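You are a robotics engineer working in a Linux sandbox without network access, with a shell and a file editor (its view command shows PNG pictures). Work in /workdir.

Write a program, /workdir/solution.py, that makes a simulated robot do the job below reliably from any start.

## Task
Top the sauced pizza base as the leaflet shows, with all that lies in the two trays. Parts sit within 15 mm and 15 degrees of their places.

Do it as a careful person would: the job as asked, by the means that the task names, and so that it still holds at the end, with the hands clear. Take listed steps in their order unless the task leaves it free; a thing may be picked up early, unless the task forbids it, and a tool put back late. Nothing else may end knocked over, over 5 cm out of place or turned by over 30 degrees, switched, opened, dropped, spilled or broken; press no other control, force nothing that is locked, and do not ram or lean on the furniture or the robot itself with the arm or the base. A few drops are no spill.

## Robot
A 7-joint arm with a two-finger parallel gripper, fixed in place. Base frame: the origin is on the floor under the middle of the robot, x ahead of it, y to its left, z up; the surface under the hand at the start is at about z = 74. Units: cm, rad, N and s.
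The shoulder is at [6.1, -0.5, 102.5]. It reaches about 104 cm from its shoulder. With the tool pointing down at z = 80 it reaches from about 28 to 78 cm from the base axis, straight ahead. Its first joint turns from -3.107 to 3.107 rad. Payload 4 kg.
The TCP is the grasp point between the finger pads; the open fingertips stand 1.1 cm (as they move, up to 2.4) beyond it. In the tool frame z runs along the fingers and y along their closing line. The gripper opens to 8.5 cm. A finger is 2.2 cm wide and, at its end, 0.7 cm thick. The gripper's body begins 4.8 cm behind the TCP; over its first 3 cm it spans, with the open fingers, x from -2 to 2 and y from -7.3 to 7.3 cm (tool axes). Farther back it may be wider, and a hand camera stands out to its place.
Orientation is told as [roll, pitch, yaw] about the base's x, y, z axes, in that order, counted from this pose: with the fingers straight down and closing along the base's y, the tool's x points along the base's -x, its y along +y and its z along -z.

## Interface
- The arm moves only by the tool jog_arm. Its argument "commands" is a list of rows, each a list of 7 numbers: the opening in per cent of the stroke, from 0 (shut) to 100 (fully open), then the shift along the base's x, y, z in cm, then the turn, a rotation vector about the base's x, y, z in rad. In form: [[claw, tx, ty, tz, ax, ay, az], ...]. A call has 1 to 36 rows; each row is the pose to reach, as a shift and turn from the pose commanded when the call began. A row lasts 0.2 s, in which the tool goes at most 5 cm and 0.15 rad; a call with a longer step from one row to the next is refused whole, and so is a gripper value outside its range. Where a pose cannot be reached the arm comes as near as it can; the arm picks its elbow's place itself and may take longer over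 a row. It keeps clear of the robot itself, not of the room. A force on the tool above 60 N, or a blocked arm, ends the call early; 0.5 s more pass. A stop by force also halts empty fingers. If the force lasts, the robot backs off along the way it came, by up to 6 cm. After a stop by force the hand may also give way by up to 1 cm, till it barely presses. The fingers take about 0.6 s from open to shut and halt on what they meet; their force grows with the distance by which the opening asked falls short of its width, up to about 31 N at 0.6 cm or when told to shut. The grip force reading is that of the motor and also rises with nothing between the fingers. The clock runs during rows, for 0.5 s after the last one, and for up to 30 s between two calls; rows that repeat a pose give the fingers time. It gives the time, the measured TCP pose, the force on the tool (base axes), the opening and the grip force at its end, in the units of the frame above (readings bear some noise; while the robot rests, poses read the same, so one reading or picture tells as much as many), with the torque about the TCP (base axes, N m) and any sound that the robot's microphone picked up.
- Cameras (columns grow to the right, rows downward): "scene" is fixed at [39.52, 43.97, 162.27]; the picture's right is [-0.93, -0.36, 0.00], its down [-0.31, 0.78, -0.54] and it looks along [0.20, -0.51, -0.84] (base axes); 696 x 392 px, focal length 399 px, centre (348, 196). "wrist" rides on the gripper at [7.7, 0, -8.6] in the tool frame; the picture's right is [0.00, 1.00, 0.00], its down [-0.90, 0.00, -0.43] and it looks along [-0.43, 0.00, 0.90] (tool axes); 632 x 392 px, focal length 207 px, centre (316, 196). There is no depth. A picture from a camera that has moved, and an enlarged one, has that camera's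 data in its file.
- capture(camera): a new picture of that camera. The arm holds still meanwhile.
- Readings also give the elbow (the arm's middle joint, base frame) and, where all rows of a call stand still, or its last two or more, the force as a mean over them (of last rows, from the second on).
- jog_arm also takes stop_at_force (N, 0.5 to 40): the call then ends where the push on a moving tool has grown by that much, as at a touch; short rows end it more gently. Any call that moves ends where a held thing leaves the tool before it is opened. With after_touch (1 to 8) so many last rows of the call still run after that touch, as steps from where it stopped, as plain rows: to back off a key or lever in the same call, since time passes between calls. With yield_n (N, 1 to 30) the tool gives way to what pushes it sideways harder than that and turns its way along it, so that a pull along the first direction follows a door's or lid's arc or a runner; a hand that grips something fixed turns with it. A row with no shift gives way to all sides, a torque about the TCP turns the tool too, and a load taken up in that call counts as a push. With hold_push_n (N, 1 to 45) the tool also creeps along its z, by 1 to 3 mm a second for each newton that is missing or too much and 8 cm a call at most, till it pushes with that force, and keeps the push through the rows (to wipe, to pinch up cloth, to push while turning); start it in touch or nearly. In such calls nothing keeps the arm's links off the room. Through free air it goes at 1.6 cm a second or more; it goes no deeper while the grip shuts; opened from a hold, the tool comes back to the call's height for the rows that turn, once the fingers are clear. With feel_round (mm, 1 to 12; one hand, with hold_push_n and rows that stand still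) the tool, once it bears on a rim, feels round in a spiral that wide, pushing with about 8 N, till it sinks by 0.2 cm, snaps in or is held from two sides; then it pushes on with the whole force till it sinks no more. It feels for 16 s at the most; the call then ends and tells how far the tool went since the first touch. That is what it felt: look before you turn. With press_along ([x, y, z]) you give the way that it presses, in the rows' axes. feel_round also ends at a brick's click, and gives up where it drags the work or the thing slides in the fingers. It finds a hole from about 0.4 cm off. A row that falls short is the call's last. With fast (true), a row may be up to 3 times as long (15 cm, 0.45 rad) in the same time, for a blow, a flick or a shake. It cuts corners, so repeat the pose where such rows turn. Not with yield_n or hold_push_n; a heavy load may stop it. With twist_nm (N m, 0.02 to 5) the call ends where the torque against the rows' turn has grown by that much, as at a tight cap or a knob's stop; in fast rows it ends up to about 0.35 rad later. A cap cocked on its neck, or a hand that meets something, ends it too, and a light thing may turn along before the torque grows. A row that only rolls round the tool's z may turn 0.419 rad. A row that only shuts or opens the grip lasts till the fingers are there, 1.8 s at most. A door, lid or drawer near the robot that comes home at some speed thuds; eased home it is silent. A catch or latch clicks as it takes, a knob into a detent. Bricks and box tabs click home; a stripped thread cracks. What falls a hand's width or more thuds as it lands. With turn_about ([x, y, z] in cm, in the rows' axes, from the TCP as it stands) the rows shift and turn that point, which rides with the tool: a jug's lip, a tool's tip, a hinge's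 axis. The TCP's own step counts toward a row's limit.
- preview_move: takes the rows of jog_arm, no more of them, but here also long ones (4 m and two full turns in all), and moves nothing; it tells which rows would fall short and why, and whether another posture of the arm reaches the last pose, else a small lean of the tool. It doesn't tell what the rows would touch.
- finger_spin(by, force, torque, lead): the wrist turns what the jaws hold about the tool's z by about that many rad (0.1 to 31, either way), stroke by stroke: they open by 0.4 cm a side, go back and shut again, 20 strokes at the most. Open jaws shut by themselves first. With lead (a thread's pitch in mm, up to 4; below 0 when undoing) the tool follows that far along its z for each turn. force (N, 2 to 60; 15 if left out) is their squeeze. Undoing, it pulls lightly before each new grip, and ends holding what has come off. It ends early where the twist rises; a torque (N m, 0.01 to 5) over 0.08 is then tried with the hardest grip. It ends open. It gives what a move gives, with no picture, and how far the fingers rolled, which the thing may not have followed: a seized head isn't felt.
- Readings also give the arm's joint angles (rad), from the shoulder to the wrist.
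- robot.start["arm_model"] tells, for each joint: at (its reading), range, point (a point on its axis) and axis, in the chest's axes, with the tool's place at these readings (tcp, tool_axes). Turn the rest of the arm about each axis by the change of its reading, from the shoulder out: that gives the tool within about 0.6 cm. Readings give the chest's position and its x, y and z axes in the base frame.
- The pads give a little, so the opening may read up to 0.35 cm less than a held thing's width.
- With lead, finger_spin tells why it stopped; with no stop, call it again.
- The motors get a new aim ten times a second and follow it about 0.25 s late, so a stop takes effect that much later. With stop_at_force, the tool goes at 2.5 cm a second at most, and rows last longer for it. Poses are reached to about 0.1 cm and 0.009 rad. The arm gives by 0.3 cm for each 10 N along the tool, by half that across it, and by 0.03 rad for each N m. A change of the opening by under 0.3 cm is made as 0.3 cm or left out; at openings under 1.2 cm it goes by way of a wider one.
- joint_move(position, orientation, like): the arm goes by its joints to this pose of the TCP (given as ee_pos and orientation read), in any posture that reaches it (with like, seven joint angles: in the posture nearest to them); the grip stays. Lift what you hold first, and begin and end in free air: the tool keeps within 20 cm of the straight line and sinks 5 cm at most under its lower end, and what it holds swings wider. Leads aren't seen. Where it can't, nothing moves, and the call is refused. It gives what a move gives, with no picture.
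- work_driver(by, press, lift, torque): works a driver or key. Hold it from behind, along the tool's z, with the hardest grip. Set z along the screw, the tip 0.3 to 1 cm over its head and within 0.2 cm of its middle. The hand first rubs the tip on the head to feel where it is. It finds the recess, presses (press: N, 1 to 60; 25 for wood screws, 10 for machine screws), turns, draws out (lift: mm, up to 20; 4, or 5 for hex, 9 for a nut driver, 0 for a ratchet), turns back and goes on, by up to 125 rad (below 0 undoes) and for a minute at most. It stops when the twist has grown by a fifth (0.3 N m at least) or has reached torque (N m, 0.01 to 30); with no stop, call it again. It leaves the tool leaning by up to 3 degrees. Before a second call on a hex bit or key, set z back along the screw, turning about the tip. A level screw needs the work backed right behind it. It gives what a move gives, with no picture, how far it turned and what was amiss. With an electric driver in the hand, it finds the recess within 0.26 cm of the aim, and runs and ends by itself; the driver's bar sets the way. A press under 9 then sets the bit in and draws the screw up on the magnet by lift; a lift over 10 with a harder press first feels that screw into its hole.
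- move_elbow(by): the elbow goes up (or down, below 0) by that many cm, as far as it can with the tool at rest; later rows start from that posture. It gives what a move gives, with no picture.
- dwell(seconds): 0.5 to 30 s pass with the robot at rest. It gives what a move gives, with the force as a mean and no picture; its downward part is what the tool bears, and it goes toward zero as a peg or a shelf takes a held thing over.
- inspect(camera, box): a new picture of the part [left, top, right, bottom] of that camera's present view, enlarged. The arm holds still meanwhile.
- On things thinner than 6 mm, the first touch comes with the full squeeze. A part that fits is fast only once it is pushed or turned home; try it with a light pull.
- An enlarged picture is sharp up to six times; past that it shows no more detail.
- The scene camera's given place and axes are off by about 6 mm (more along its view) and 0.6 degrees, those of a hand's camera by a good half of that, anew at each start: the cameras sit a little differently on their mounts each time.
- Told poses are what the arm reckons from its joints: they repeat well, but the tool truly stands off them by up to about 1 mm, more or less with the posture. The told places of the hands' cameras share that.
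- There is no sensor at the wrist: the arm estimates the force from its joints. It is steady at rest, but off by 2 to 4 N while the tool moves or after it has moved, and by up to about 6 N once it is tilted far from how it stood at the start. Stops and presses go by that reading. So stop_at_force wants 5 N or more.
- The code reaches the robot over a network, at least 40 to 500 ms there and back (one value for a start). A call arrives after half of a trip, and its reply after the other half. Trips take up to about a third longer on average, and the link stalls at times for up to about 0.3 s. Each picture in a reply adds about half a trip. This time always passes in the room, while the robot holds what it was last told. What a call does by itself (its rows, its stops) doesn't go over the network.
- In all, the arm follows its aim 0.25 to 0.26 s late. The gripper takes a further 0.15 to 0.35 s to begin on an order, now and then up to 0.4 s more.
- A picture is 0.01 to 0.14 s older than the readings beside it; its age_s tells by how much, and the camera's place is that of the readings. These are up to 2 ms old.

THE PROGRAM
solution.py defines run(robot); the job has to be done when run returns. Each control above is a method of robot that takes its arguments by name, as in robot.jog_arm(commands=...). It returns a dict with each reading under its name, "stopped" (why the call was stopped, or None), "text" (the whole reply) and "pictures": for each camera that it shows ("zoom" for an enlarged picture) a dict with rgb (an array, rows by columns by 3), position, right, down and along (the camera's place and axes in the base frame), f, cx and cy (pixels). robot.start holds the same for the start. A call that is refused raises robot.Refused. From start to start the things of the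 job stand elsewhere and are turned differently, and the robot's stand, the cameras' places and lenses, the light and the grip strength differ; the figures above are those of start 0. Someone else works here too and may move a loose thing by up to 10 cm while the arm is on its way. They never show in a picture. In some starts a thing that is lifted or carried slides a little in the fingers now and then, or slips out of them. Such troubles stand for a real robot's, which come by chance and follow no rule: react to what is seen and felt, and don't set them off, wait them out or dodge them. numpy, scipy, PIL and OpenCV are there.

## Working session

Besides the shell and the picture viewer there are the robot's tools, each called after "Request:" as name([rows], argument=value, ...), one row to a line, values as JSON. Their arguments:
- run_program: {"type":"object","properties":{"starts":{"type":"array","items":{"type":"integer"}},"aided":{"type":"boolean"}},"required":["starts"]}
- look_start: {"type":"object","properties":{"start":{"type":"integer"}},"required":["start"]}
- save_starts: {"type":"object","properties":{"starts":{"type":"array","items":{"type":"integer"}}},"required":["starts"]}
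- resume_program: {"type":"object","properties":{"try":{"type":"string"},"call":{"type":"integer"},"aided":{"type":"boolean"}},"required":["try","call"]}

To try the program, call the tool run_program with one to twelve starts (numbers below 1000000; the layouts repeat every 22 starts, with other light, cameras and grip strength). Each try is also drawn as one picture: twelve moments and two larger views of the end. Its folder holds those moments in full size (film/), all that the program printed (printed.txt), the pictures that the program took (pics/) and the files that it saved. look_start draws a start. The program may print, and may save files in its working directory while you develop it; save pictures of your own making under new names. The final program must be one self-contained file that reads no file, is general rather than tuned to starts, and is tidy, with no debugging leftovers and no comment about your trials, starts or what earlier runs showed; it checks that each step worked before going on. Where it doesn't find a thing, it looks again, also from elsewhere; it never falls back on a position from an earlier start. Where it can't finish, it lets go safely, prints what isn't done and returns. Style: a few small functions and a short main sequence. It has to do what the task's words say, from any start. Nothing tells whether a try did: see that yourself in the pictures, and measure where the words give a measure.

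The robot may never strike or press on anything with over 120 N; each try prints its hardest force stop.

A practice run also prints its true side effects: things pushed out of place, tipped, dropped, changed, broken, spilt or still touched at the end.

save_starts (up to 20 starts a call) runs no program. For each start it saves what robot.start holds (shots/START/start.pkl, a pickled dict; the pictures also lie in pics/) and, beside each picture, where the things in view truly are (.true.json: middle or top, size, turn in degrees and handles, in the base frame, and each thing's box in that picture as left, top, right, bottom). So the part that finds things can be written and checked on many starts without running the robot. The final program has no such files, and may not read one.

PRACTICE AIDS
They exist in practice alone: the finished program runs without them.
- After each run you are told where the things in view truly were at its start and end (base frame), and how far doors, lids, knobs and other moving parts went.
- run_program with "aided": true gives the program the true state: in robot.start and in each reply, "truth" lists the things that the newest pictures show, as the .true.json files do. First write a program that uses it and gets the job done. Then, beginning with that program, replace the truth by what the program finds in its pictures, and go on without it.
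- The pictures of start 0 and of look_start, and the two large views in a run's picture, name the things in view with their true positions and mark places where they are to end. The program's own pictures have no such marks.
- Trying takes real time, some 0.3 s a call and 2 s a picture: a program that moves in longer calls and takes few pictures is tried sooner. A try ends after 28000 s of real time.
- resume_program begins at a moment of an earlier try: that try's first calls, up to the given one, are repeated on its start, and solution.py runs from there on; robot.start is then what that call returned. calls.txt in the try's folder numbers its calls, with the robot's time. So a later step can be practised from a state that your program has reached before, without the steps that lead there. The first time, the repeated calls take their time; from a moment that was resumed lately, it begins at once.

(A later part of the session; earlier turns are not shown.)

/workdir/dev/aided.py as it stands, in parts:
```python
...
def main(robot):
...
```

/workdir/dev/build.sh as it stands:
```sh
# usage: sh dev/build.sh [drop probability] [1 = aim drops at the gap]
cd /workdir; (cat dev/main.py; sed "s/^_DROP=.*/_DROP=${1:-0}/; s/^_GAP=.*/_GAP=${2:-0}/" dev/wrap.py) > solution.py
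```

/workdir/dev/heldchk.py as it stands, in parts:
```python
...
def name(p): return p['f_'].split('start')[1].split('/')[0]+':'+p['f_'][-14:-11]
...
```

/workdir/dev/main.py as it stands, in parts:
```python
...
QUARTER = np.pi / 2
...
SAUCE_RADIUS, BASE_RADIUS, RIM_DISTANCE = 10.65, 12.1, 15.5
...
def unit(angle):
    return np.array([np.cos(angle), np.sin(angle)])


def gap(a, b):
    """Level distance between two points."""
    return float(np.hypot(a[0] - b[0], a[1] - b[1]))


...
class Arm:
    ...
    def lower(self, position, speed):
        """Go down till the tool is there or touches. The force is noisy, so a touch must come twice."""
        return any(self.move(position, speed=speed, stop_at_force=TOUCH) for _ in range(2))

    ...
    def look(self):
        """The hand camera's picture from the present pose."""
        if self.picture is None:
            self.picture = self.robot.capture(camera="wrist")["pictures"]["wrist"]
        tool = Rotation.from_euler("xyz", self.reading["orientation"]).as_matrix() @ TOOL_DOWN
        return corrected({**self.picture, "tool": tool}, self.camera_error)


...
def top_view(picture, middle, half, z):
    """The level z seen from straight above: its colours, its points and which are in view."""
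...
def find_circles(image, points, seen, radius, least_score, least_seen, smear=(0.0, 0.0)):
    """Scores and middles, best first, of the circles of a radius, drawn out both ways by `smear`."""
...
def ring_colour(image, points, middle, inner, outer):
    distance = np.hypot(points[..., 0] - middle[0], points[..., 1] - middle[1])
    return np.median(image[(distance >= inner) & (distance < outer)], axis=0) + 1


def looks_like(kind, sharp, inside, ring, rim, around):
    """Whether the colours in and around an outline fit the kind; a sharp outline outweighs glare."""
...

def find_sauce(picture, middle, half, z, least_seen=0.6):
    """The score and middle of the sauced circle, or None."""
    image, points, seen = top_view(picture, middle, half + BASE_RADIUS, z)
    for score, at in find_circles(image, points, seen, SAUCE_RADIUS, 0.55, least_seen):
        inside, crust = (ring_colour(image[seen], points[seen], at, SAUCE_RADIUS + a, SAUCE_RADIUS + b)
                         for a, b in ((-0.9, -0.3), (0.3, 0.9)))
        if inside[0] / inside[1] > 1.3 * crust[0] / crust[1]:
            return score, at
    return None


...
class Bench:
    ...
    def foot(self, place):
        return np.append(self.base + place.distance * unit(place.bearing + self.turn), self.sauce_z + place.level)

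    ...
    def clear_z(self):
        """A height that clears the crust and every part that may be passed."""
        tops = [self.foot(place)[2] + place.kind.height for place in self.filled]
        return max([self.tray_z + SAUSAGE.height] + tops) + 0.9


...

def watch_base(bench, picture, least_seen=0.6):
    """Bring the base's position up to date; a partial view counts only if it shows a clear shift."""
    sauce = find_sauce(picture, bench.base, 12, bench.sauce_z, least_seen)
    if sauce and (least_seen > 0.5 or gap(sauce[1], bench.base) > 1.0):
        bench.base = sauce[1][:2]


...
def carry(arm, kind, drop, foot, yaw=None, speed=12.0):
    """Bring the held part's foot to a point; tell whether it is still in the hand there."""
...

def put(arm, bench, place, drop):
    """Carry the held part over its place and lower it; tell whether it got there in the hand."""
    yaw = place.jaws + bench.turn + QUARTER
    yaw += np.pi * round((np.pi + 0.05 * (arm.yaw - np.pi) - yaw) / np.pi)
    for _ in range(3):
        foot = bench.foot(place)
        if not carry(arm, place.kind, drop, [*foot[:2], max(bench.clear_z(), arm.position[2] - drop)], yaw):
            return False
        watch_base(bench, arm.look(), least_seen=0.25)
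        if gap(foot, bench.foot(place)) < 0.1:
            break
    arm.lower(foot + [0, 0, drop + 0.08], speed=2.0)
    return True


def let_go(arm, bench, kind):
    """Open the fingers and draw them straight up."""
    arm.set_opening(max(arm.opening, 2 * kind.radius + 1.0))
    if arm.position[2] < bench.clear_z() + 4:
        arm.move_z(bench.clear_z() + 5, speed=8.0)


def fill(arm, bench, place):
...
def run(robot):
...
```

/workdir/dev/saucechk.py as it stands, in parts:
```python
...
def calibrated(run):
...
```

```bash
cd /workdir; python - <<'E'
p='dev/main.py'; s=open(p).read()
def rep(a,b):
    global s
    assert s.count(a)==1,a
    s=s.replace(a,b)
rep('''def find_sauce(picture, middle, half, z, least_seen=0.6):
    """The score and middle of the sauced circle, or None."""
    image, points, seen = top_view(picture, middle, half + BASE_RADIUS, z)
    for score, at in find_circles(image, points, seen, SAUCE_RADIUS, 0.55, least_seen):
''','''def find_sauce(picture, middle, half, z, least_score=0.55, least_seen=0.6):
    """The score and middle of the sauced circle within `half` of a point, or None."""
    image, points, seen = top_view(picture, middle, half + BASE_RADIUS, z)
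    for score, at in find_circles(image, points, seen, SAUCE_RADIUS, least_score, least_seen):
''')
rep('''        if inside[0] / inside[1] > 1.3 * crust[0] / crust[1]:''','''        if gap(at, middle) < half and inside[0] / inside[1] > 1.3 * crust[0] / crust[1]:''')
rep('''def watch_base(bench, picture, least_seen=0.6):
    """Bring the base's position up to date; a partial view counts only if it shows a clear shift."""
    sauce = find_sauce(picture, bench.base, 12, bench.sauce_z, least_seen)
    if sauce and (least_seen > 0.5 or gap(sauce[1], bench.base) > 1.0):
        bench.base = sauce[1][:2]
''','''def watch_base(bench, picture):
    """Bring the base's position up to date from a picture that shows most of it."""
    sauce = find_sauce(picture, bench.board, 12, bench.sauce_z)
    if sauce:
        bench.base = sauce[1][:2]
''')
a=s.index('def put(arm'); b=s.index('def let_go(')
s=s[:a]+'''def put(arm, bench, place, drop):
    """Carry the held part over its place and lower it; tell whether it got there in the hand.

    The close view only confirms the base. If it does not, the hand rises for a full view.
    """
    yaw = place.jaws + bench.turn + QUARTER
    yaw += np.pi * round((np.pi + 0.05 * (arm.yaw - np.pi) - yaw) / np.pi)

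    def carry_over(point, z):
        return carry(arm, place.kind, drop, [*point[:2], z], yaw)

    held = carry_over(bench.foot(place), max(bench.clear_z(), arm.position[2] - drop))
    if held and not find_sauce(arm.look(), bench.base, 1.0, bench.sauce_z, least_score=0.45, least_seen=0.25):
        held = carry_over(bench.board + 4 * unit(yaw), bench.tray_z + 12)
        watch_base(bench, arm.look())
        held = held and carry_over(bench.foot(place), bench.clear_z())
    if held:
        arm.lower(bench.foot(place) + [0, 0, drop + 0.08], speed=2.0)
    return held


'''+s[b:]
open(p,'w').write(s)
E
awk 'length>120' dev/main.py | wc -l
cat > dev/audit.py <<'E'
import sys,glob,collections,warnings,numpy as np
warnings.simplefilter('ignore')
sys.path.insert(0,'dev'); import main as M, saucechk as SC
from multiprocessing import Pool
def score(p,k,foot,lim):
    image,points,seen=M.top_view(p,foot,lim+1.5*k.radius,foot[2]+k.outline)
    sl=points.mean((0,1))-p['position']; smear=k.wall/2*sl[:2]/sl[2]; best=0
    for sc,at in M.find_circles(image,points,seen,k.radius,0.2,0.85,smear):
        c=[M.ring_colour(image,points,at,a*k.radius,b*k.radius) for a,b in((0,0.8),(0.6,0.85),(0.8,0.95),(1.1,1.35))]
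        if M.gap(at,foot)<lim and M.looks_like(k,sc>0.72,*c): best=max(best,float(sc))
    return best
def one(run):
    b,P=SC.calibrated(run); out=[]; full=[]
    for p in P:
        t=p['tcp']; g=M.gap(t,b.base); n=run[5:]+':'+p['f_'][-14:-11]
        if 81.3<t[2]<83.6 and g<9:
            out.append(('confirm',bool(M.find_sauce(p,b.base,1.0,b.sauce_z,0.45,0.25)),n))
            out.append(('confirm_shifted',any(M.find_sauce(p,b.base+2*M.unit(a),1.0,b.sauce_z,0.45,0.25) for a in (0,1.57,3.14,4.71)),n))
        if t[2]>94 and g<6: full.append((p,n))
        if 88.5<t[2]<94 and g<6: out.append(('extra_view',True,n))
    if '446' not in run:
        for pl in sum(M.STEPS,[]):
            v=[(score(p,pl.kind,b.foot(pl),1.3),n) for p,n in full]
            i=next(i for i,x in enumerate(v) if x[0]>0.48)
            out+=[('absent '+pl.kind.name,*x) for x in v[:i]]+[('present '+pl.kind.name,*x) for x in v[i:]]
    return out
if __name__=='__main__':
    with Pool(4) as p: R=sum(p.map(one,sorted(glob.glob('runs/%s_start*'%sys.argv[1]))),[])
    D=collections.defaultdict(list)
    for k,v,n in R: D[k].append((v,n))
    for k in sorted(D):
        v=sorted(D[k])
        if k.startswith('abs'): print(k,len(v),'highest',[(round(a,2),n) for a,n in v[-2:]])
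        elif k.startswith('pres'): print(k,len(v),'under .48:',sum(a<=.48 for a,_ in v),'lowest',[(round(a,2),n) for a,n in v[:5]])
        else: print(k,collections.Counter(a for a,_ in v),[n for a,n in v if a==(k!='confirm')][:8])
E
python dev/audit.py '03[678]'
```

```text
0
absent mozzarella slice 1518 highest [(0.41, '037_start224:228'), (0.42, '036_start20:316')]
absent olive half 512 highest [(0, '038_start461:461'), (0, '038_start461:496')]
absent sausage ball 1753 highest [(0, '038_start461:414'), (0, '038_start461:461')]
absent tomato slice 725 highest [(0.32, '036_start127:038'), (0.33, '036_start113:159')]
confirm Counter({True: 446}) []
confirm_shifted Counter({False: 396, True: 50}) ['036_start110:574', '036_start113:503', '036_start113:549', '036_start116:479', '036_start116:511', '036_start119:492', '036_start119:523', '036_start122:482']
extra_view Counter({True: 7}) ['036_start116:081', '036_start116:083', '036_start119:070', '036_start119:073', '036_start127:069', '036_start127:072', '038_start446:403']
present mozzarella slice 1187 under .48: 0 lowest [(0.55, '037_start221:353'), (0.61, '037_start222:559'), (0.61, '037_start221:398'), (0.64, '037_start222:420'), (0.66, '037_start221:429')]
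present olive half 29 under .48: 0 lowest [(0.91, '036_start122:558'), (0.93, '038_start457:568'), (0.94, '036_start116:553'), (0.94, '038_start456:551'), (0.94, '038_start460:536')]
present sausage ball 411 under .48: 0 lowest [(0.6, '038_start458:560'), (0.62, '038_start458:440'), (0.62, '038_start457:483'), (0.62, '038_start458:522'), (0.63, '037_start235:446')]
present tomato slice 1980 under .48: 0 lowest [(0.66, '036_start124:345'), (0.67, '036_start113:554'), (0.68, '036_start113:438'), (0.68, '038_start457:302'), (0.68, '036_start113:368')]
```

```bash
cd /workdir; cp dev/main.py dev/main_v9.py; cat dev/main.py > solution.py; cat >> solution.py <<'E'


# ---- dev only: spoil the base estimate before some puts
_put, _rng = put, np.random.default_rng(1)
def put(arm, bench, place, drop):
    true = bench.base.copy()
    spoil = _rng.random() < 0.5
    if spoil:
        bench.base = true + 4.0 * unit(_rng.uniform(0, 6.28))
    held = _put(arm, bench, place, drop)
    if spoil:
        print(place.kind.name[:3], "lean", round(float(arm.lean), 2), "held", held, "err", round(gap(bench.base, true), 2))
    return held
E
```

```text
(no output)
```

Request:
run_program(starts=[446,458,444], aided=true)

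```text
start 446: the program ran to its end; ended at 938 s after 546 calls; force stops 0; side effects: none; picture: runs/039_start446/film.png
truly, at the start (base frame, cm): thick tomato slice middle [49.6, 18.2, 76.3], turned -90.0 degrees; thick tomato slice middle [49.6, 26.8, 76.3], turned -67.0 degrees; thick tomato slice middle [58.0, 18.2, 76.3], turned -44.0 degrees; thick tomato slice middle [58.0, 26.8, 76.3], turned -21.0 degrees; thick tomato slice middle [66.4, 18.2, 76.3], turned 2.0 degrees; mozzarella slice middle [50.0, -24.1, 76.4], turned -90.0 degrees; mozzarella slice middle [50.0, -30.5, 76.4], turned -90.0 degrees; mozzarella slice middle [50.0, -36.9, 76.4], turned -90.0 degrees; mozzarella slice middle [58.0, -24.1, 76.4], turned -90.0 degrees; mozzarella slice middle [58.0, -30.5, 76.4], turned -90.0 degrees; sausage ball middle [58.0, -36.9, 77.1], turned -90.0 degrees; sausage ball middle [66.0, -24.1, 77.1], turned -20.0 degrees; sausage ball middle [66.0, -30.5, 77.1], turned 50.0 degrees; sausage ball middle [66.0, -36.9, 77.1], turned 120.0 degrees; olive half middle [66.4, 26.8, 76.4], turned -90.0 degrees; topping tray middle [58.0, 22.5, 76.0], turned -90.0 degrees
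truly, at the end (base frame, cm): thick tomato slice middle [50.8, -4.0, 77.0], turned -134.0 degrees; thick tomato slice middle [58.2, 3.3, 77.0], turned -24.0 degrees; thick tomato slice middle [58.1, -11.1, 77.0], turned 6.0 degrees; thick tomato slice middle [65.4, -3.9, 77.0], turned -54.0 degrees; thick tomato slice middle [58.1, -3.9, 77.0], turned 10.0 degrees; mozzarella slice middle [58.2, -3.8, 78.1], turned 3.0 degrees; mozzarella slice middle [65.3, -4.0, 78.1], turned -56.0 degrees; mozzarella slice middle [58.0, -11.2, 78.1], turned -140.0 degrees; mozzarella slice middle [58.0, 3.2, 78.1], turned -125.0 degrees; mozzarella slice middle [50.9, -3.9, 78.1], turned -60.0 degrees; sausage ball middle [52.6, -9.6, 77.8], turned -99.0 degrees; sausage ball middle [63.7, 1.7, 77.8], turned -119.0 degrees; sausage ball middle [52.5, 1.8, 77.8], turned 66.0 degrees; sausage ball middle [63.7, -9.6, 77.8], turned 171.0 degrees; olive half middle [58.2, -3.9, 79.3], turned -151.0 degrees; sauced pizza base middle [58.0, -4.0, 76.5], turned -90.0 degrees
tom lean 0.0 held True err 0.02
tom lean 0.0 held True err 0.06
moz lean 0.0 held True err 0.12
moz lean 0.0 held True err 0.09
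moz lean 0.0 held True err 0.02
moz lean 0.0 held True err 0.14
sau lean 0.0 held True err 0.06
sau lean 0.0 held True err 0.14
sau lean 0.0 held True err 0.09
The pizza is topped.

start 458: the program ran to its end; ended at 916 s after 576 calls; force stops 0; side effects: none; picture: runs/039_start458/film.png
truly, at the start (base frame, cm): thick tomato slice middle [54.6, 23.2, 76.3], turned -90.0 degrees; thick tomato slice middle [54.6, 31.8, 76.3], turned -67.0 degrees; thick tomato slice middle [63.0, 23.2, 76.3], turned -44.0 degrees; thick tomato slice middle [63.0, 31.8, 76.3], turned -21.0 degrees; thick tomato slice middle [71.4, 23.2, 76.3], turned 2.0 degrees; mozzarella slice middle [55.0, -19.1, 76.4], turned -90.0 degrees; mozzarella slice middle [55.0, -25.5, 76.4], turned -90.0 degrees; mozzarella slice middle [55.0, -31.9, 76.4], turned -90.0 degrees; mozzarella slice middle [63.0, -19.1, 76.4], turned -90.0 degrees; mozzarella slice middle [63.0, -25.5, 76.4], turned -90.0 degrees; sausage ball middle [63.0, -31.9, 77.1], turned -90.0 degrees; sausage ball middle [71.0, -19.1, 77.1], turned -20.0 degrees; sausage ball middle [71.0, -25.5, 77.1], turned 50.0 degrees; sausage ball middle [71.0, -31.9, 77.1], turned 120.0 degrees; olive half middle [71.4, 31.8, 76.4], turned -90.0 degrees; topping tray middle [63.0, -25.5, 76.0], turned -90.0 degrees
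truly, at the end (base frame, cm): thick tomato slice middle [55.9, 1.2, 77.0], turned -131.0 degrees; thick tomato slice middle [63.2, 8.3, 77.0], turned -21.0 degrees; thick tomato slice middle [63.2, -6.0, 77.0], turned 13.0 degrees; thick tomato slice middle [70.2, 1.2, 77.0], turned -50.0 degrees; thick tomato slice middle [63.2, 1.2, 77.0], turned 12.0 degrees; mozzarella slice middle [63.2, 1.3, 78.1], turned 21.0 degrees; mozzarella slice middle [70.3, 1.3, 78.1], turned -12.0 degrees; mozzarella slice middle [63.2, -6.3, 78.1], turned -147.0 degrees; mozzarella slice middle [63.1, 8.2, 78.1], turned -121.0 degrees; mozzarella slice middle [56.0, 1.2, 78.1], turned -65.0 degrees; sausage ball middle [68.9, -4.4, 77.8], turned -9.0 degrees; sausage ball middle [68.8, 6.8, 77.8], turned 8.0 degrees; sausage ball middle [57.5, 6.9, 77.8], turned 65.0 degrees; sausage ball middle [57.5, -4.5, 77.8], turned 101.0 degrees; olive half middle [63.1, 1.0, 79.3], turned -120.0 degrees; sauced pizza base middle [63.0, 1.0, 76.5], turned -90.0 degrees
tom lean 0.0 held True err 0.13
tom lean 0.0 held True err 0.08
moz lean 0.0 held True err 0.17
moz lean 0.0 held True err 0.1
moz lean 0.0 held True err 0.09
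moz lean 0.0 held True err 0.17
sau lean 0.0 held True err 0.09
sau lean 0.03 held True err 0.1
sau lean 0.09 held True err 0.08
The pizza is topped.

start 444: the program ran to its end; ended at 886 s after 585 calls; force stops 0; side effects: none; picture: runs/039_start444/film.png
truly, at the start (base frame, cm): thick tomato slice middle [54.6, 18.2, 76.3], turned -90.0 degrees; thick tomato slice middle [54.6, 26.8, 76.3], turned -67.0 degrees; thick tomato slice middle [63.0, 18.2, 76.3], turned -44.0 degrees; thick tomato slice middle [63.0, 26.8, 76.3], turned -21.0 degrees; thick tomato slice middle [71.4, 18.2, 76.3], turned 2.0 degrees; mozzarella slice middle [55.0, -24.1, 76.4], turned -90.0 degrees; mozzarella slice middle [55.0, -30.5, 76.4], turned -90.0 degrees; mozzarella slice middle [55.0, -36.9, 76.4], turned -90.0 degrees; mozzarella slice middle [63.0, -24.1, 76.4], turned -90.0 degrees; mozzarella slice middle [63.0, -30.5, 76.4], turned -90.0 degrees; sausage ball middle [63.0, -36.9, 77.1], turned -90.0 degrees; sausage ball middle [71.0, -24.1, 77.1], turned -20.0 degrees; sausage ball middle [71.0, -30.5, 77.1], turned 50.0 degrees; sausage ball middle [71.0, -36.9, 77.1], turned 120.0 degrees; olive half middle [71.4, 26.8, 76.4], turned -90.0 degrees; topping tray middle [63.0, -30.5, 76.0], turned -90.0 degrees
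truly, at the end (base frame, cm): thick tomato slice middle [55.9, -3.9, 77.0], turned -126.0 degrees; thick tomato slice middle [63.1, 3.3, 77.0], turned -17.0 degrees; thick tomato slice middle [63.1, -11.2, 77.0], turned 17.0 degrees; thick tomato slice middle [70.2, -4.0, 77.0], turned -87.0 degrees; thick tomato slice middle [63.1, -4.0, 77.0], turned 11.0 degrees; mozzarella slice middle [63.1, -3.8, 78.1], turned 11.0 degrees; mozzarella slice middle [70.3, -3.9, 78.1], turned -59.0 degrees; mozzarella slice middle [63.0, -11.3, 78.1], turned -143.0 degrees; mozzarella slice middle [63.1, 3.1, 78.1], turned -123.0 degrees; mozzarella slice middle [56.0, -4.0, 78.1], turned -58.0 degrees; sausage ball middle [57.5, -9.6, 77.8], turned -101.0 degrees; sausage ball middle [68.8, 1.6, 77.8], turned -40.0 degrees; sausage ball middle [57.5, 1.7, 77.8], turned 120.0 degrees; sausage ball middle [69.0, -9.5, 77.8], turned -152.0 degrees; olive half middle [63.1, -4.0, 79.3], turned -155.0 degrees; sauced pizza base middle [63.0, -4.0, 76.5], turned -90.0 degrees
tom lean 0.0 held True err 0.12
tom lean 0.0 held True err 0.11
moz lean 0.0 held True err 0.13
moz lean 0.0 held True err 0.13
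moz lean 0.0 held True err 0.15
moz lean 0.0 held True err 0.1
sau lean 0.0 held True err 0.09
sau lean 0.09 held True err 0.16
sau lean 0.0 held True err 0.05
The pizza is topped.
```

```bash
cd /workdir; cp dev/main.py solution.py; grep -c "dev only" solution.py
```

```text
0
```

Request:
run_program(starts=[660,663,666,667,669,670,672,673,675,678,680,681])

```text
start 660: the program ran to its end; ended at 791 s after 495 calls; force stops 0; side effects: none; picture: runs/040_start660/film.png
truly, at the start (base frame, cm): thick tomato slice middle [54.6, 18.2, 76.3], turned -90.0 degrees; thick tomato slice middle [54.6, 26.8, 76.3], turned -67.0 degrees; thick tomato slice middle [63.0, 18.2, 76.3], turned -44.0 degrees; thick tomato slice middle [63.0, 26.8, 76.3], turned -21.0 degrees; thick tomato slice middle [71.4, 18.2, 76.3], turned 2.0 degrees; mozzarella slice middle [55.0, -24.1, 76.4], turned -90.0 degrees; mozzarella slice middle [55.0, -30.5, 76.4], turned -90.0 degrees; mozzarella slice middle [55.0, -36.9, 76.4], turned -90.0 degrees; mozzarella slice middle [63.0, -24.1, 76.4], turned -90.0 degrees; mozzarella slice middle [63.0, -30.5, 76.4], turned -90.0 degrees; sausage ball middle [63.0, -36.9, 77.1], turned -90.0 degrees; sausage ball middle [71.0, -24.1, 77.1], turned -20.0 degrees; sausage ball middle [71.0, -30.5, 77.1], turned 50.0 degrees; sausage ball middle [71.0, -36.9, 77.1], turned 120.0 degrees; olive half middle [71.4, 26.8, 76.4], turned -90.0 degrees; sauced pizza base middle [63.0, -4.0, 76.5], turned -90.0 degrees
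truly, at the end (base frame, cm): thick tomato slice middle [56.1, -4.1, 77.0], turned -131.0 degrees; thick tomato slice middle [63.2, 3.1, 77.0], turned -31.0 degrees; thick tomato slice middle [63.1, -11.1, 77.0], turned 3.0 degrees; thick tomato slice middle [70.4, -4.0, 77.0], turned -71.0 degrees; thick tomato slice middle [63.2, -4.0, 77.0], turned 6.0 degrees; mozzarella slice middle [63.2, -3.9, 78.1], turned -21.0 degrees; mozzarella slice middle [70.5, -4.0, 78.1], turned -38.0 degrees; mozzarella slice middle [63.3, -11.3, 78.1], turned -137.0 degrees; mozzarella slice middle [63.2, 3.2, 78.1], turned -127.0 degrees; mozzarella slice middle [56.1, -4.0, 78.1], turned -62.0 degrees; sausage ball middle [57.6, -9.7, 77.8], turned -100.0 degrees; sausage ball middle [68.9, 1.6, 77.8], turned -45.0 degrees; sausage ball middle [57.6, 1.6, 77.8], turned 121.0 degrees; sausage ball middle [69.0, -9.6, 77.8], turned -159.0 degrees; olive half middle [63.3, -4.0, 79.3], turned -154.0 degrees; sauced pizza base middle [63.0, -4.0, 76.5], turned -90.0 degrees
The pizza is topped.

start 663: the program ran to its end; ended at 864 s after 486 calls; force stops 0; side effects: none; picture: runs/040_start663/film.png
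truly, at the start (base frame, cm): thick tomato slice middle [49.6, 38.2, 76.3], turned -90.0 degrees; thick tomato slice middle [49.6, 46.8, 76.3], turned -67.0 degrees; thick tomato slice middle [58.0, 38.2, 76.3], turned -44.0 degrees; thick tomato slice middle [58.0, 46.8, 76.3], turned -21.0 degrees; thick tomato slice middle [66.4, 38.2, 76.3], turned 2.0 degrees; mozzarella slice middle [50.0, -4.1, 76.4], turned -90.0 degrees; mozzarella slice middle [50.0, -10.5, 76.4], turned -90.0 degrees; mozzarella slice middle [50.0, -16.9, 76.4], turned -90.0 degrees; mozzarella slice middle [58.0, -4.1, 76.4], turned -90.0 degrees; mozzarella slice middle [58.0, -10.5, 76.4], turned -90.0 degrees; sausage ball middle [58.0, -16.9, 77.1], turned -90.0 degrees; sausage ball middle [66.0, -4.1, 77.1], turned -20.0 degrees; sausage ball middle [66.0, -10.5, 77.1], turned 50.0 degrees; sausage ball middle [66.0, -16.9, 77.1], turned 120.0 degrees; olive half middle [66.4, 46.8, 76.4], turned -90.0 degrees; sauced pizza base middle [58.0, 16.0, 76.5], turned -90.0 degrees
truly, at the end (base frame, cm): thick tomato slice middle [51.0, 16.0, 77.0], turned -132.0 degrees; thick tomato slice middle [58.2, 23.2, 77.0], turned -45.0 degrees; thick tomato slice middle [58.1, 8.8, 77.0], turned 9.0 degrees; thick tomato slice middle [65.3, 16.0, 77.0], turned -99.0 degrees; thick tomato slice middle [58.1, 16.0, 77.0], turned 10.0 degrees; mozzarella slice middle [58.2, 16.0, 78.1], turned -101.0 degrees; mozzarella slice middle [65.3, 16.1, 78.1], turned -72.0 degrees; mozzarella slice middle [58.1, 8.7, 78.1], turned -145.0 degrees; mozzarella slice middle [58.2, 23.2, 78.1], turned -51.0 degrees; mozzarella slice middle [50.9, 16.0, 78.1], turned -124.0 degrees; sausage ball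 middle [52.5, 10.3, 77.8], turned -112.0 degrees; sausage ball middle [63.8, 21.7, 77.8], turned -117.0 degrees; sausage ball middle [52.5, 21.7, 77.8], turned 63.0 degrees; sausage ball middle [63.9, 10.4, 77.8], turned 180.0 degrees; olive half middle [58.2, 16.0, 79.3], turned -151.0 degrees; sauced pizza base middle [58.0, 16.0, 76.5], turned -90.0 degrees
The pizza is topped.

start 666: the program ran to its end; ended at 908 s after 511 calls; force stops 0; side effects: none; picture: runs/040_start666/film.png
truly, at the start (base frame, cm): thick tomato slice middle [49.6, 18.2, 76.3], turned -90.0 degrees; thick tomato slice middle [49.6, 26.8, 76.3], turned -67.0 degrees; thick tomato slice middle [58.0, 18.2, 76.3], turned -44.0 degrees; thick tomato slice middle [58.0, 26.8, 76.3], turned -21.0 degrees; thick tomato slice middle [66.4, 18.2, 76.3], turned 2.0 degrees; mozzarella slice middle [50.0, -24.1, 76.4], turned -90.0 degrees; mozzarella slice middle [50.0, -30.5, 76.4], turned -90.0 degrees; mozzarella slice middle [50.0, -36.9, 76.4], turned -90.0 degrees; mozzarella slice middle [58.0, -24.1, 76.4], turned -90.0 degrees; mozzarella slice middle [58.0, -30.5, 76.4], turned -90.0 degrees; sausage ball middle [58.0, -36.9, 77.1], turned -90.0 degrees; sausage ball middle [66.0, -24.1, 77.1], turned -20.0 degrees; sausage ball middle [66.0, -30.5, 77.1], turned 50.0 degrees; sausage ball middle [66.0, -36.9, 77.1], turned 120.0 degrees; olive half middle [66.4, 26.8, 76.4], turned -90.0 degrees; sauced pizza base middle [58.0, -4.0, 76.5], turned -90.0 degrees
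truly, at the end (base frame, cm): thick tomato slice middle [51.0, -3.9, 77.0], turned -128.0 degrees; thick tomato slice middle [58.2, 3.2, 77.0], turned -55.0 degrees; thick tomato slice middle [58.1, -11.1, 77.0], turned 7.0 degrees; thick tomato slice middle [65.4, -4.0, 77.0], turned -54.0 degrees; thick tomato slice middle [58.1, -4.0, 77.0], turned 5.0 degrees; mozzarella slice middle [58.1, -4.0, 78.1], turned 2.0 degrees; mozzarella slice middle [65.3, -4.0, 78.1], turned -56.0 degrees; mozzarella slice middle [58.2, -11.2, 78.1], turned -141.0 degrees; mozzarella slice middle [58.2, 3.2, 78.1], turned -126.0 degrees; mozzarella slice middle [50.9, -3.9, 78.1], turned -61.0 degrees; sausage ball middle [63.8, -9.7, 77.8], turned -1.0 degrees; sausage ball middle [63.9, 1.6, 77.8], turned -33.0 degrees; sausage ball middle [52.5, 1.6, 77.8], turned 116.0 degrees; sausage ball middle [52.5, -9.6, 77.8], turned 112.0 degrees; olive half middle [58.3, -3.9, 79.3], turned -156.0 degrees; sauced pizza base middle [58.0, -4.0, 76.5], turned -90.0 degrees
The pizza is topped.

start 667: the program ran to its end; ended at 761 s after 476 calls; force stops 0; side effects: none; picture: runs/040_start667/film.png
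truly, at the start (base frame, cm): thick tomato slice middle [49.6, 23.2, 76.3], turned -90.0 degrees; thick tomato slice middle [49.6, 31.8, 76.3], turned -67.0 degrees; thick tomato slice middle [58.0, 23.2, 76.3], turned -44.0 degrees; thick tomato slice middle [58.0, 31.8, 76.3], turned -21.0 degrees; thick tomato slice middle [66.4, 23.2, 76.3], turned 2.0 degrees; mozzarella slice middle [50.0, -19.1, 76.4], turned -90.0 degrees; mozzarella slice middle [50.0, -25.5, 76.4], turned -90.0 degrees; mozzarella slice middle [50.0, -31.9, 76.4], turned -90.0 degrees; mozzarella slice middle [58.0, -19.1, 76.4], turned -90.0 degrees; mozzarella slice middle [58.0, -25.5, 76.4], turned -90.0 degrees; sausage ball middle [58.0, -31.9, 77.1], turned -90.0 degrees; sausage ball middle [66.0, -19.1, 77.1], turned -20.0 degrees; sausage ball middle [66.0, -25.5, 77.1], turned 50.0 degrees; sausage ball middle [66.0, -31.9, 77.1], turned 120.0 degrees; olive half middle [66.4, 31.8, 76.4], turned -90.0 degrees; topping tray middle [58.0, 27.5, 76.0], turned -90.0 degrees
truly, at the end (base frame, cm): thick tomato slice middle [50.9, 1.1, 77.0], turned -105.0 degrees; thick tomato slice middle [58.2, 8.2, 77.0], turned -44.0 degrees; thick tomato slice middle [58.2, -6.1, 77.0], turned -9.0 degrees; thick tomato slice middle [65.2, 1.1, 77.0], turned -98.0 degrees; thick tomato slice middle [58.1, 1.1, 77.0], turned 11.0 degrees; mozzarella slice middle [58.2, 1.1, 78.1], turned 8.0 degrees; mozzarella slice middle [65.4, 1.1, 78.1], turned -62.0 degrees; mozzarella slice middle [58.2, -6.0, 78.1], turned -145.0 degrees; mozzarella slice middle [58.2, 8.3, 78.1], turned -125.0 degrees; mozzarella slice middle [50.9, 1.1, 78.1], turned -75.0 degrees; sausage ball middle [52.5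, -4.5, 77.8], turned -101.0 degrees; sausage ball middle [63.8, 6.8, 77.8], turned -107.0 degrees; sausage ball middle [52.5, 6.6, 77.8], turned 82.0 degrees; sausage ball middle [63.9, -4.4, 77.8], turned -149.0 degrees; olive half middle [58.1, 1.1, 79.3], turned -172.0 degrees; sauced pizza base middle [58.0, 1.0, 76.5], turned -90.0 degrees
The pizza is topped.

start 669: the program ran to its end; ended at 913 s after 520 calls; force stops 0; side effects: none; picture: runs/040_start669/film.png
truly, at the start (base frame, cm): thick tomato slice middle [49.6, 33.2, 76.3], turned -90.0 degrees; thick tomato slice middle [49.6, 41.8, 76.3], turned -67.0 degrees; thick tomato slice middle [58.0, 33.2, 76.3], turned -44.0 degrees; thick tomato slice middle [58.0, 41.8, 76.3], turned -21.0 degrees; thick tomato slice middle [66.4, 33.2, 76.3], turned 2.0 degrees; mozzarella slice middle [50.0, -9.1, 76.4], turned -90.0 degrees; mozzarella slice middle [50.0, -15.5, 76.4], turned -90.0 degrees; mozzarella slice middle [50.0, -21.9, 76.4], turned -90.0 degrees; mozzarella slice middle [58.0, -9.1, 76.4], turned -90.0 degrees; mozzarella slice middle [58.0, -15.5, 76.4], turned -90.0 degrees; sausage ball middle [58.0, -21.9, 77.1], turned -90.0 degrees; sausage ball middle [66.0, -9.1, 77.1], turned -20.0 degrees; sausage ball middle [66.0, -15.5, 77.1], turned 50.0 degrees; sausage ball middle [66.0, -21.9, 77.1], turned 120.0 degrees; olive half middle [66.4, 41.8, 76.4], turned -90.0 degrees; topping tray middle [58.0, 37.5, 76.0], turned -90.0 degrees
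truly, at the end (base frame, cm): thick tomato slice middle [50.8, 11.2, 77.0], turned -133.0 degrees; thick tomato slice middle [65.2, 11.1, 77.0], turned -146.0 degrees; thick tomato slice middle [58.1, 3.9, 77.0], turned -11.0 degrees; thick tomato slice middle [58.1, 18.3, 77.0], turned -35.0 degrees; thick tomato slice middle [58.1, 11.1, 77.0], turned -48.0 degrees; mozzarella slice middle [58.1, 11.1, 78.1], turned -105.0 degrees; mozzarella slice middle [65.4, 11.1, 78.1], turned -71.0 degrees; mozzarella slice middle [58.1, 3.8, 78.1], turned -138.0 degrees; mozzarella slice middle [58.1, 18.2, 78.1], turned -66.0 degrees; mozzarella slice middle [51.0, 11.1, 78.1], turned -74.0 degrees; sausage ball middle [52.5, 5.3, 77.8], turned -112.0 degrees; sausage ball middle [63.7, 16.8, 77.8], turned -122.0 degrees; sausage ball middle [52.4, 16.8, 77.8], turned 79.0 degrees; sausage ball middle [63.8, 5.4, 77.8], turned 154.0 degrees; olive half middle [58.2, 11.0, 79.3], turned -130.0 degrees; sauced pizza base middle [58.0, 11.0, 76.5], turned -90.0 degrees
The pizza is topped.

start 670: the program ran to its end; ended at 762 s after 486 calls; force stops 0; side effects: none; picture: runs/040_start670/film.png
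truly, at the start (base frame, cm): thick tomato slice middle [54.6, 23.2, 76.3], turned -90.0 degrees; thick tomato slice middle [54.6, 31.8, 76.3], turned -67.0 degrees; thick tomato slice middle [63.0, 23.2, 76.3], turned -44.0 degrees; thick tomato slice middle [63.0, 31.8, 76.3], turned -21.0 degrees; thick tomato slice middle [71.4, 23.2, 76.3], turned 2.0 degrees; mozzarella slice middle [55.0, -19.1, 76.4], turned -90.0 degrees; mozzarella slice middle [55.0, -25.5, 76.4], turned -90.0 degrees; mozzarella slice middle [55.0, -31.9, 76.4], turned -90.0 degrees; mozzarella slice middle [63.0, -19.1, 76.4], turned -90.0 degrees; mozzarella slice middle [63.0, -25.5, 76.4], turned -90.0 degrees; sausage ball middle [63.0, -31.9, 77.1], turned -90.0 degrees; sausage ball middle [71.0, -19.1, 77.1], turned -20.0 degrees; sausage ball middle [71.0, -25.5, 77.1], turned 50.0 degrees; sausage ball middle [71.0, -31.9, 77.1], turned 120.0 degrees; olive half middle [71.4, 31.8, 76.4], turned -90.0 degrees; topping tray middle [63.0, -25.5, 76.0], turned -90.0 degrees
truly, at the end (base frame, cm): thick tomato slice middle [55.9, 1.1, 77.0], turned -131.0 degrees; thick tomato slice middle [70.2, 1.1, 77.0], turned -99.0 degrees; thick tomato slice middle [63.1, -6.1, 77.0], turned 9.0 degrees; thick tomato slice middle [63.0, 8.2, 77.0], turned -10.0 degrees; thick tomato slice middle [63.1, 1.1, 77.0], turned 2.0 degrees; mozzarella slice middle [63.1, 1.1, 78.1], turned 5.0 degrees; mozzarella slice middle [70.3, 1.1, 78.1], turned -63.0 degrees; mozzarella slice middle [63.1, -6.2, 78.1], turned -142.0 degrees; mozzarella slice middle [63.1, 8.2, 78.1], turned -122.0 degrees; mozzarella slice middle [56.0, 1.0, 78.1], turned -66.0 degrees; sausage ball middle [68.9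, -4.6, 77.8], turned -16.0 degrees; sausage ball middle [68.8, 6.6, 77.8], turned -120.0 degrees; sausage ball middle [57.4, 6.7, 77.8], turned 116.0 degrees; sausage ball middle [57.4, -4.6, 77.8], turned 96.0 degrees; olive half middle [63.0, 1.0, 79.3], turned -136.0 degrees; sauced pizza base middle [63.0, 1.0, 76.5], turned -90.0 degrees
The pizza is topped.

start 672: the program ran to its end; ended at 800 s after 467 calls; force stops 0; side effects: none; picture: runs/040_start672/film.png
truly, at the start (base frame, cm): thick tomato slice middle [49.6, 33.2, 76.3], turned -90.0 degrees; thick tomato slice middle [49.6, 41.8, 76.3], turned -67.0 degrees; thick tomato slice middle [58.0, 33.2, 76.3], turned -44.0 degrees; thick tomato slice middle [58.0, 41.8, 76.3], turned -21.0 degrees; thick tomato slice middle [66.4, 33.2, 76.3], turned 2.0 degrees; mozzarella slice middle [50.0, -9.1, 76.4], turned -90.0 degrees; mozzarella slice middle [50.0, -15.5, 76.4], turned -90.0 degrees; mozzarella slice middle [50.0, -21.9, 76.4], turned -90.0 degrees; mozzarella slice middle [58.0, -9.1, 76.4], turned -90.0 degrees; mozzarella slice middle [58.0, -15.5, 76.4], turned -90.0 degrees; sausage ball middle [58.0, -21.9, 77.1], turned -90.0 degrees; sausage ball middle [66.0, -9.1, 77.1], turned -20.0 degrees; sausage ball middle [66.0, -15.5, 77.1], turned 50.0 degrees; sausage ball middle [66.0, -21.9, 77.1], turned 120.0 degrees; olive half middle [66.4, 41.8, 76.4], turned -90.0 degrees; sauced pizza base middle [58.0, 11.0, 76.5], turned -90.0 degrees
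truly, at the end (base frame, cm): thick tomato slice middle [50.9, 11.0, 77.0], turned -128.0 degrees; thick tomato slice middle [58.2, 18.2, 77.0], turned -57.0 degrees; thick tomato slice middle [58.2, 3.7, 77.0], turned -10.0 degrees; thick tomato slice middle [65.5, 11.0, 77.0], turned -100.0 degrees; thick tomato slice middle [58.2, 10.9, 77.0], turned 13.0 degrees; mozzarella slice middle [58.2, 10.9, 78.1], turned -104.0 degrees; mozzarella slice middle [65.4, 11.0, 78.1], turned -72.0 degrees; mozzarella slice middle [58.2, 3.8, 78.1], turned -154.0 degrees; mozzarella slice middle [58.2, 18.1, 78.1], turned -56.0 degrees; mozzarella slice middle [51.0, 11.0, 78.1], turned -74.0 degrees; sausage ball middle [52.6, 5.3, 77.8], turned -113.0 degrees; sausage ball middle [63.9, 16.6, 77.8], turned -98.0 degrees; sausage ball middle [52.5, 16.6, 77.8], turned 73.0 degrees; sausage ball middle [63.9, 5.3, 77.8], turned -176.0 degrees; olive half middle [58.1, 11.0, 79.3], turned -146.0 degrees; sauced pizza base middle [58.0, 11.0, 76.5], turned -90.0 degrees
The pizza is topped.

start 673: the program ran to its end; ended at 859 s after 481 calls; force stops 0; side effects: none; picture: runs/040_start673/film.png
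truly, at the start (base frame, cm): thick tomato slice middle [49.6, 33.2, 76.3], turned -90.0 degrees; thick tomato slice middle [49.6, 41.8, 76.3], turned -67.0 degrees; thick tomato slice middle [58.0, 33.2, 76.3], turned -44.0 degrees; thick tomato slice middle [58.0, 41.8, 76.3], turned -21.0 degrees; thick tomato slice middle [66.4, 33.2, 76.3], turned 2.0 degrees; mozzarella slice middle [50.0, -9.1, 76.4], turned -90.0 degrees; mozzarella slice middle [50.0, -15.5, 76.4], turned -90.0 degrees; mozzarella slice middle [50.0, -21.9, 76.4], turned -90.0 degrees; mozzarella slice middle [58.0, -9.1, 76.4], turned -90.0 degrees; mozzarella slice middle [58.0, -15.5, 76.4], turned -90.0 degrees; sausage ball middle [58.0, -21.9, 77.1], turned -90.0 degrees; sausage ball middle [66.0, -9.1, 77.1], turned -20.0 degrees; sausage ball middle [66.0, -15.5, 77.1], turned 50.0 degrees; sausage ball middle [66.0, -21.9, 77.1], turned 120.0 degrees; olive half middle [66.4, 41.8, 76.4], turned -90.0 degrees; topping tray middle [58.0, -15.5, 76.0], turned -90.0 degrees
truly, at the end (base frame, cm): thick tomato slice middle [50.9, 11.1, 77.0], turned -133.0 degrees; thick tomato slice middle [58.2, 18.2, 77.0], turned -61.0 degrees; thick tomato slice middle [58.1, 3.8, 77.0], turned 8.0 degrees; thick tomato slice middle [65.3, 11.0, 77.0], turned -100.0 degrees; thick tomato slice middle [58.1, 11.0, 77.0], turned 8.0 degrees; mozzarella slice middle [58.2, 11.1, 78.1], turned -104.0 degrees; mozzarella slice middle [65.4, 11.1, 78.1], turned -71.0 degrees; mozzarella slice middle [58.2, 3.8, 78.1], turned -138.0 degrees; mozzarella slice middle [58.3, 18.2, 78.1], turned -51.0 degrees; mozzarella slice middle [51.1, 11.1, 78.1], turned -74.0 degrees; sausage ball middle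 [63.8, 5.5, 77.8], turned -22.0 degrees; sausage ball middle [63.7, 16.7, 77.8], turned -101.0 degrees; sausage ball middle [52.6, 16.6, 77.8], turned 74.0 degrees; sausage ball middle [52.6, 5.4, 77.8], turned 118.0 degrees; olive half middle [58.2, 11.1, 79.3], turned -157.0 degrees; sauced pizza base middle [58.0, 11.0, 76.5], turned -90.0 degrees
The pizza is topped.

start 675: the program ran to its end; ended at 769 s after 511 calls; force stops 0; side effects: none; picture: runs/040_start675/film.png
truly, at the start (base frame, cm): thick tomato slice middle [49.6, 33.2, 76.3], turned -90.0 degrees; thick tomato slice middle [49.6, 41.8, 76.3], turned -67.0 degrees; thick tomato slice middle [58.0, 33.2, 76.3], turned -44.0 degrees; thick tomato slice middle [58.0, 41.8, 76.3], turned -21.0 degrees; thick tomato slice middle [66.4, 33.2, 76.3], turned 2.0 degrees; mozzarella slice middle [50.0, -9.1, 76.4], turned -90.0 degrees; mozzarella slice middle [50.0, -15.5, 76.4], turned -90.0 degrees; mozzarella slice middle [50.0, -21.9, 76.4], turned -90.0 degrees; mozzarella slice middle [58.0, -9.1, 76.4], turned -90.0 degrees; mozzarella slice middle [58.0, -15.5, 76.4], turned -90.0 degrees; sausage ball middle [58.0, -21.9, 77.1], turned -90.0 degrees; sausage ball middle [66.0, -9.1, 77.1], turned -20.0 degrees; sausage ball middle [66.0, -15.5, 77.1], turned 50.0 degrees; sausage ball middle [66.0, -21.9, 77.1], turned 120.0 degrees; olive half middle [66.4, 41.8, 76.4], turned -90.0 degrees; topping tray middle [58.0, -15.5, 76.0], turned -90.0 degrees
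truly, at the end (base frame, cm): thick tomato slice middle [50.9, 11.0, 77.0], turned -134.0 degrees; thick tomato slice middle [58.2, 18.2, 77.0], turned -31.0 degrees; thick tomato slice middle [58.1, 3.9, 77.0], turned -27.0 degrees; thick tomato slice middle [65.3, 11.0, 77.0], turned -100.0 degrees; thick tomato slice middle [58.1, 11.0, 77.0], turned 8.0 degrees; mozzarella slice middle [58.1, 11.0, 78.1], turned -109.0 degrees; mozzarella slice middle [65.4, 10.9, 78.1], turned -72.0 degrees; mozzarella slice middle [58.2, 3.9, 78.1], turned -144.0 degrees; mozzarella slice middle [58.2, 18.1, 78.1], turned -46.0 degrees; mozzarella slice middle [51.0, 11.1, 78.1], turned -75.0 degrees; sausage ball middle [52.6, 5.4, 77.8], turned -113.0 degrees; sausage ball middle [63.8, 16.7, 77.8], turned -101.0 degrees; sausage ball middle [52.5, 16.7, 77.8], turned 67.0 degrees; sausage ball middle [63.9, 5.3, 77.8], turned -153.0 degrees; olive half middle [58.1, 11.0, 79.3], turned -156.0 degrees; sauced pizza base middle [58.0, 11.0, 76.5], turned -90.0 degrees
The pizza is topped.

start 678: the program ran to its end; ended at 749 s after 495 calls; force stops 0; side effects: none; picture: runs/040_start678/film.png
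truly, at the start (base frame, cm): thick tomato slice middle [54.6, 23.2, 76.3], turned -90.0 degrees; thick tomato slice middle [54.6, 31.8, 76.3], turned -67.0 degrees; thick tomato slice middle [63.0, 23.2, 76.3], turned -44.0 degrees; thick tomato slice middle [63.0, 31.8, 76.3], turned -21.0 degrees; thick tomato slice middle [71.4, 23.2, 76.3], turned 2.0 degrees; mozzarella slice middle [55.0, -19.1, 76.4], turned -90.0 degrees; mozzarella slice middle [55.0, -25.5, 76.4], turned -90.0 degrees; mozzarella slice middle [55.0, -31.9, 76.4], turned -90.0 degrees; mozzarella slice middle [63.0, -19.1, 76.4], turned -90.0 degrees; mozzarella slice middle [63.0, -25.5, 76.4], turned -90.0 degrees; sausage ball middle [63.0, -31.9, 77.1], turned -90.0 degrees; sausage ball middle [71.0, -19.1, 77.1], turned -20.0 degrees; sausage ball middle [71.0, -25.5, 77.1], turned 50.0 degrees; sausage ball middle [71.0, -31.9, 77.1], turned 120.0 degrees; olive half middle [71.4, 31.8, 76.4], turned -90.0 degrees; topping tray middle [63.0, 27.5, 76.0], turned -90.0 degrees
truly, at the end (base frame, cm): thick tomato slice middle [55.9, 1.0, 77.0], turned -155.0 degrees; thick tomato slice middle [63.0, 8.3, 77.0], turned -30.0 degrees; thick tomato slice middle [63.0, -6.1, 77.0], turned 4.0 degrees; thick tomato slice middle [70.3, 1.0, 77.0], turned -100.0 degrees; thick tomato slice middle [63.2, 1.0, 77.0], turned 1.0 degrees; mozzarella slice middle [63.1, 1.0, 78.1], turned 11.0 degrees; mozzarella slice middle [70.4, 0.9, 78.1], turned -63.0 degrees; mozzarella slice middle [63.0, -6.4, 78.1], turned -148.0 degrees; mozzarella slice middle [63.0, 8.0, 78.1], turned -127.0 degrees; mozzarella slice middle [56.1, 1.0, 78.1], turned -66.0 degrees; sausage ball middle [68.9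, -4.5, 77.8], turned -15.0 degrees; sausage ball middle [68.8, 6.5, 77.8], turned -108.0 degrees; sausage ball middle [57.5, 6.8, 77.8], turned 115.0 degrees; sausage ball middle [57.5, -4.8, 77.8], turned 101.0 degrees; olive half middle [63.2, 1.0, 79.3], turned -154.0 degrees; sauced pizza base middle [63.0, 1.0, 76.5], turned -90.0 degrees
The pizza is topped.

start 680: the program ran to its end; ended at 868 s after 526 calls; force stops 0; side effects: none; picture: runs/040_start680/film.png
truly, at the start (base frame, cm): thick tomato slice middle [49.6, 33.2, 76.3], turned -90.0 degrees; thick tomato slice middle [49.6, 41.8, 76.3], turned -67.0 degrees; thick tomato slice middle [58.0, 33.2, 76.3], turned -44.0 degrees; thick tomato slice middle [58.0, 41.8, 76.3], turned -21.0 degrees; thick tomato slice middle [66.4, 33.2, 76.3], turned 2.0 degrees; mozzarella slice middle [50.0, -9.1, 76.4], turned -90.0 degrees; mozzarella slice middle [50.0, -15.5, 76.4], turned -90.0 degrees; mozzarella slice middle [50.0, -21.9, 76.4], turned -90.0 degrees; mozzarella slice middle [58.0, -9.1, 76.4], turned -90.0 degrees; mozzarella slice middle [58.0, -15.5, 76.4], turned -90.0 degrees; sausage ball middle [58.0, -21.9, 77.1], turned -90.0 degrees; sausage ball middle [66.0, -9.1, 77.1], turned -20.0 degrees; sausage ball middle [66.0, -15.5, 77.1], turned 50.0 degrees; sausage ball middle [66.0, -21.9, 77.1], turned 120.0 degrees; olive half middle [66.4, 41.8, 76.4], turned -90.0 degrees; sauced pizza base middle [58.0, 11.0, 76.5], turned -90.0 degrees
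truly, at the end (base frame, cm): thick tomato slice middle [51.0, 11.0, 77.0], turned -128.0 degrees; thick tomato slice middle [58.0, 18.3, 77.0], turned -8.0 degrees; thick tomato slice middle [58.0, 4.0, 77.0], turned -8.0 degrees; thick tomato slice middle [65.2, 11.0, 77.0], turned -99.0 degrees; thick tomato slice middle [58.1, 11.2, 77.0], turned 2.0 degrees; mozzarella slice middle [58.1, 11.2, 78.1], turned -9.0 degrees; mozzarella slice middle [65.3, 11.0, 78.1], turned -71.0 degrees; mozzarella slice middle [58.0, 3.6, 78.1], turned -139.0 degrees; mozzarella slice middle [57.9, 18.3, 78.1], turned -65.0 degrees; mozzarella slice middle [51.0, 11.0, 78.1], turned -64.0 degrees; sausage ball middle [52.6, 5.1, 77.8], turned -112.0 degrees; sausage ball middle [63.8, 16.5, 77.8], turned -99.0 degrees; sausage ball middle [52.5, 16.8, 77.8], turned 74.0 degrees; sausage ball middle [63.8, 5.5, 77.8], turned -152.0 degrees; olive half middle [58.1, 11.0, 79.3], turned -157.0 degrees; sauced pizza base middle [58.0, 11.0, 76.5], turned -90.0 degrees
The pizza is topped.

start 681: the program ran to its end; ended at 737 s after 486 calls; force stops 0; side effects: none; picture: runs/040_start681/film.png
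truly, at the start (base frame, cm): thick tomato slice middle [49.6, 28.2, 76.3], turned -90.0 degrees; thick tomato slice middle [49.6, 36.8, 76.3], turned -67.0 degrees; thick tomato slice middle [58.0, 28.2, 76.3], turned -44.0 degrees; thick tomato slice middle [58.0, 36.8, 76.3], turned -21.0 degrees; thick tomato slice middle [66.4, 28.2, 76.3], turned 2.0 degrees; mozzarella slice middle [50.0, -14.1, 76.4], turned -90.0 degrees; mozzarella slice middle [50.0, -20.5, 76.4], turned -90.0 degrees; mozzarella slice middle [50.0, -26.9, 76.4], turned -90.0 degrees; mozzarella slice middle [58.0, -14.1, 76.4], turned -90.0 degrees; mozzarella slice middle [58.0, -20.5, 76.4], turned -90.0 degrees; sausage ball middle [58.0, -26.9, 77.1], turned -90.0 degrees; sausage ball middle [66.0, -14.1, 77.1], turned -20.0 degrees; sausage ball middle [66.0, -20.5, 77.1], turned 50.0 degrees; sausage ball middle [66.0, -26.9, 77.1], turned 120.0 degrees; olive half middle [66.4, 36.8, 76.4], turned -90.0 degrees; topping tray middle [58.0, 32.5, 76.0], turned -90.0 degrees
truly, at the end (base frame, cm): thick tomato slice middle [50.9, 5.9, 77.0], turned -134.0 degrees; thick tomato slice middle [58.2, 13.1, 77.0], turned -52.0 degrees; thick tomato slice middle [58.1, -1.2, 77.0], turned -18.0 degrees; thick tomato slice middle [65.3, 6.0, 77.0], turned -101.0 degrees; thick tomato slice middle [58.1, 6.0, 77.0], turned 7.0 degrees; mozzarella slice middle [58.2, 6.1, 78.1], turned 2.0 degrees; mozzarella slice middle [65.4, 5.9, 78.1], turned -64.0 degrees; mozzarella slice middle [58.2, -1.2, 78.1], turned -144.0 degrees; mozzarella slice middle [58.2, 13.0, 78.1], turned -50.0 degrees; mozzarella slice middle [50.9, 6.0, 78.1], turned -68.0 degrees; sausage ball middle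 [52.5, 0.4, 77.8], turned -107.0 degrees; sausage ball middle [63.8, 11.6, 77.8], turned -106.0 degrees; sausage ball middle [52.5, 11.6, 77.8], turned 114.0 degrees; sausage ball middle [63.9, 0.4, 77.8], turned -153.0 degrees; olive half middle [58.0, 6.0, 79.3], turned -171.0 degrees; sauced pizza base middle [58.0, 6.0, 76.5], turned -90.0 degrees
The pizza is topped.
```

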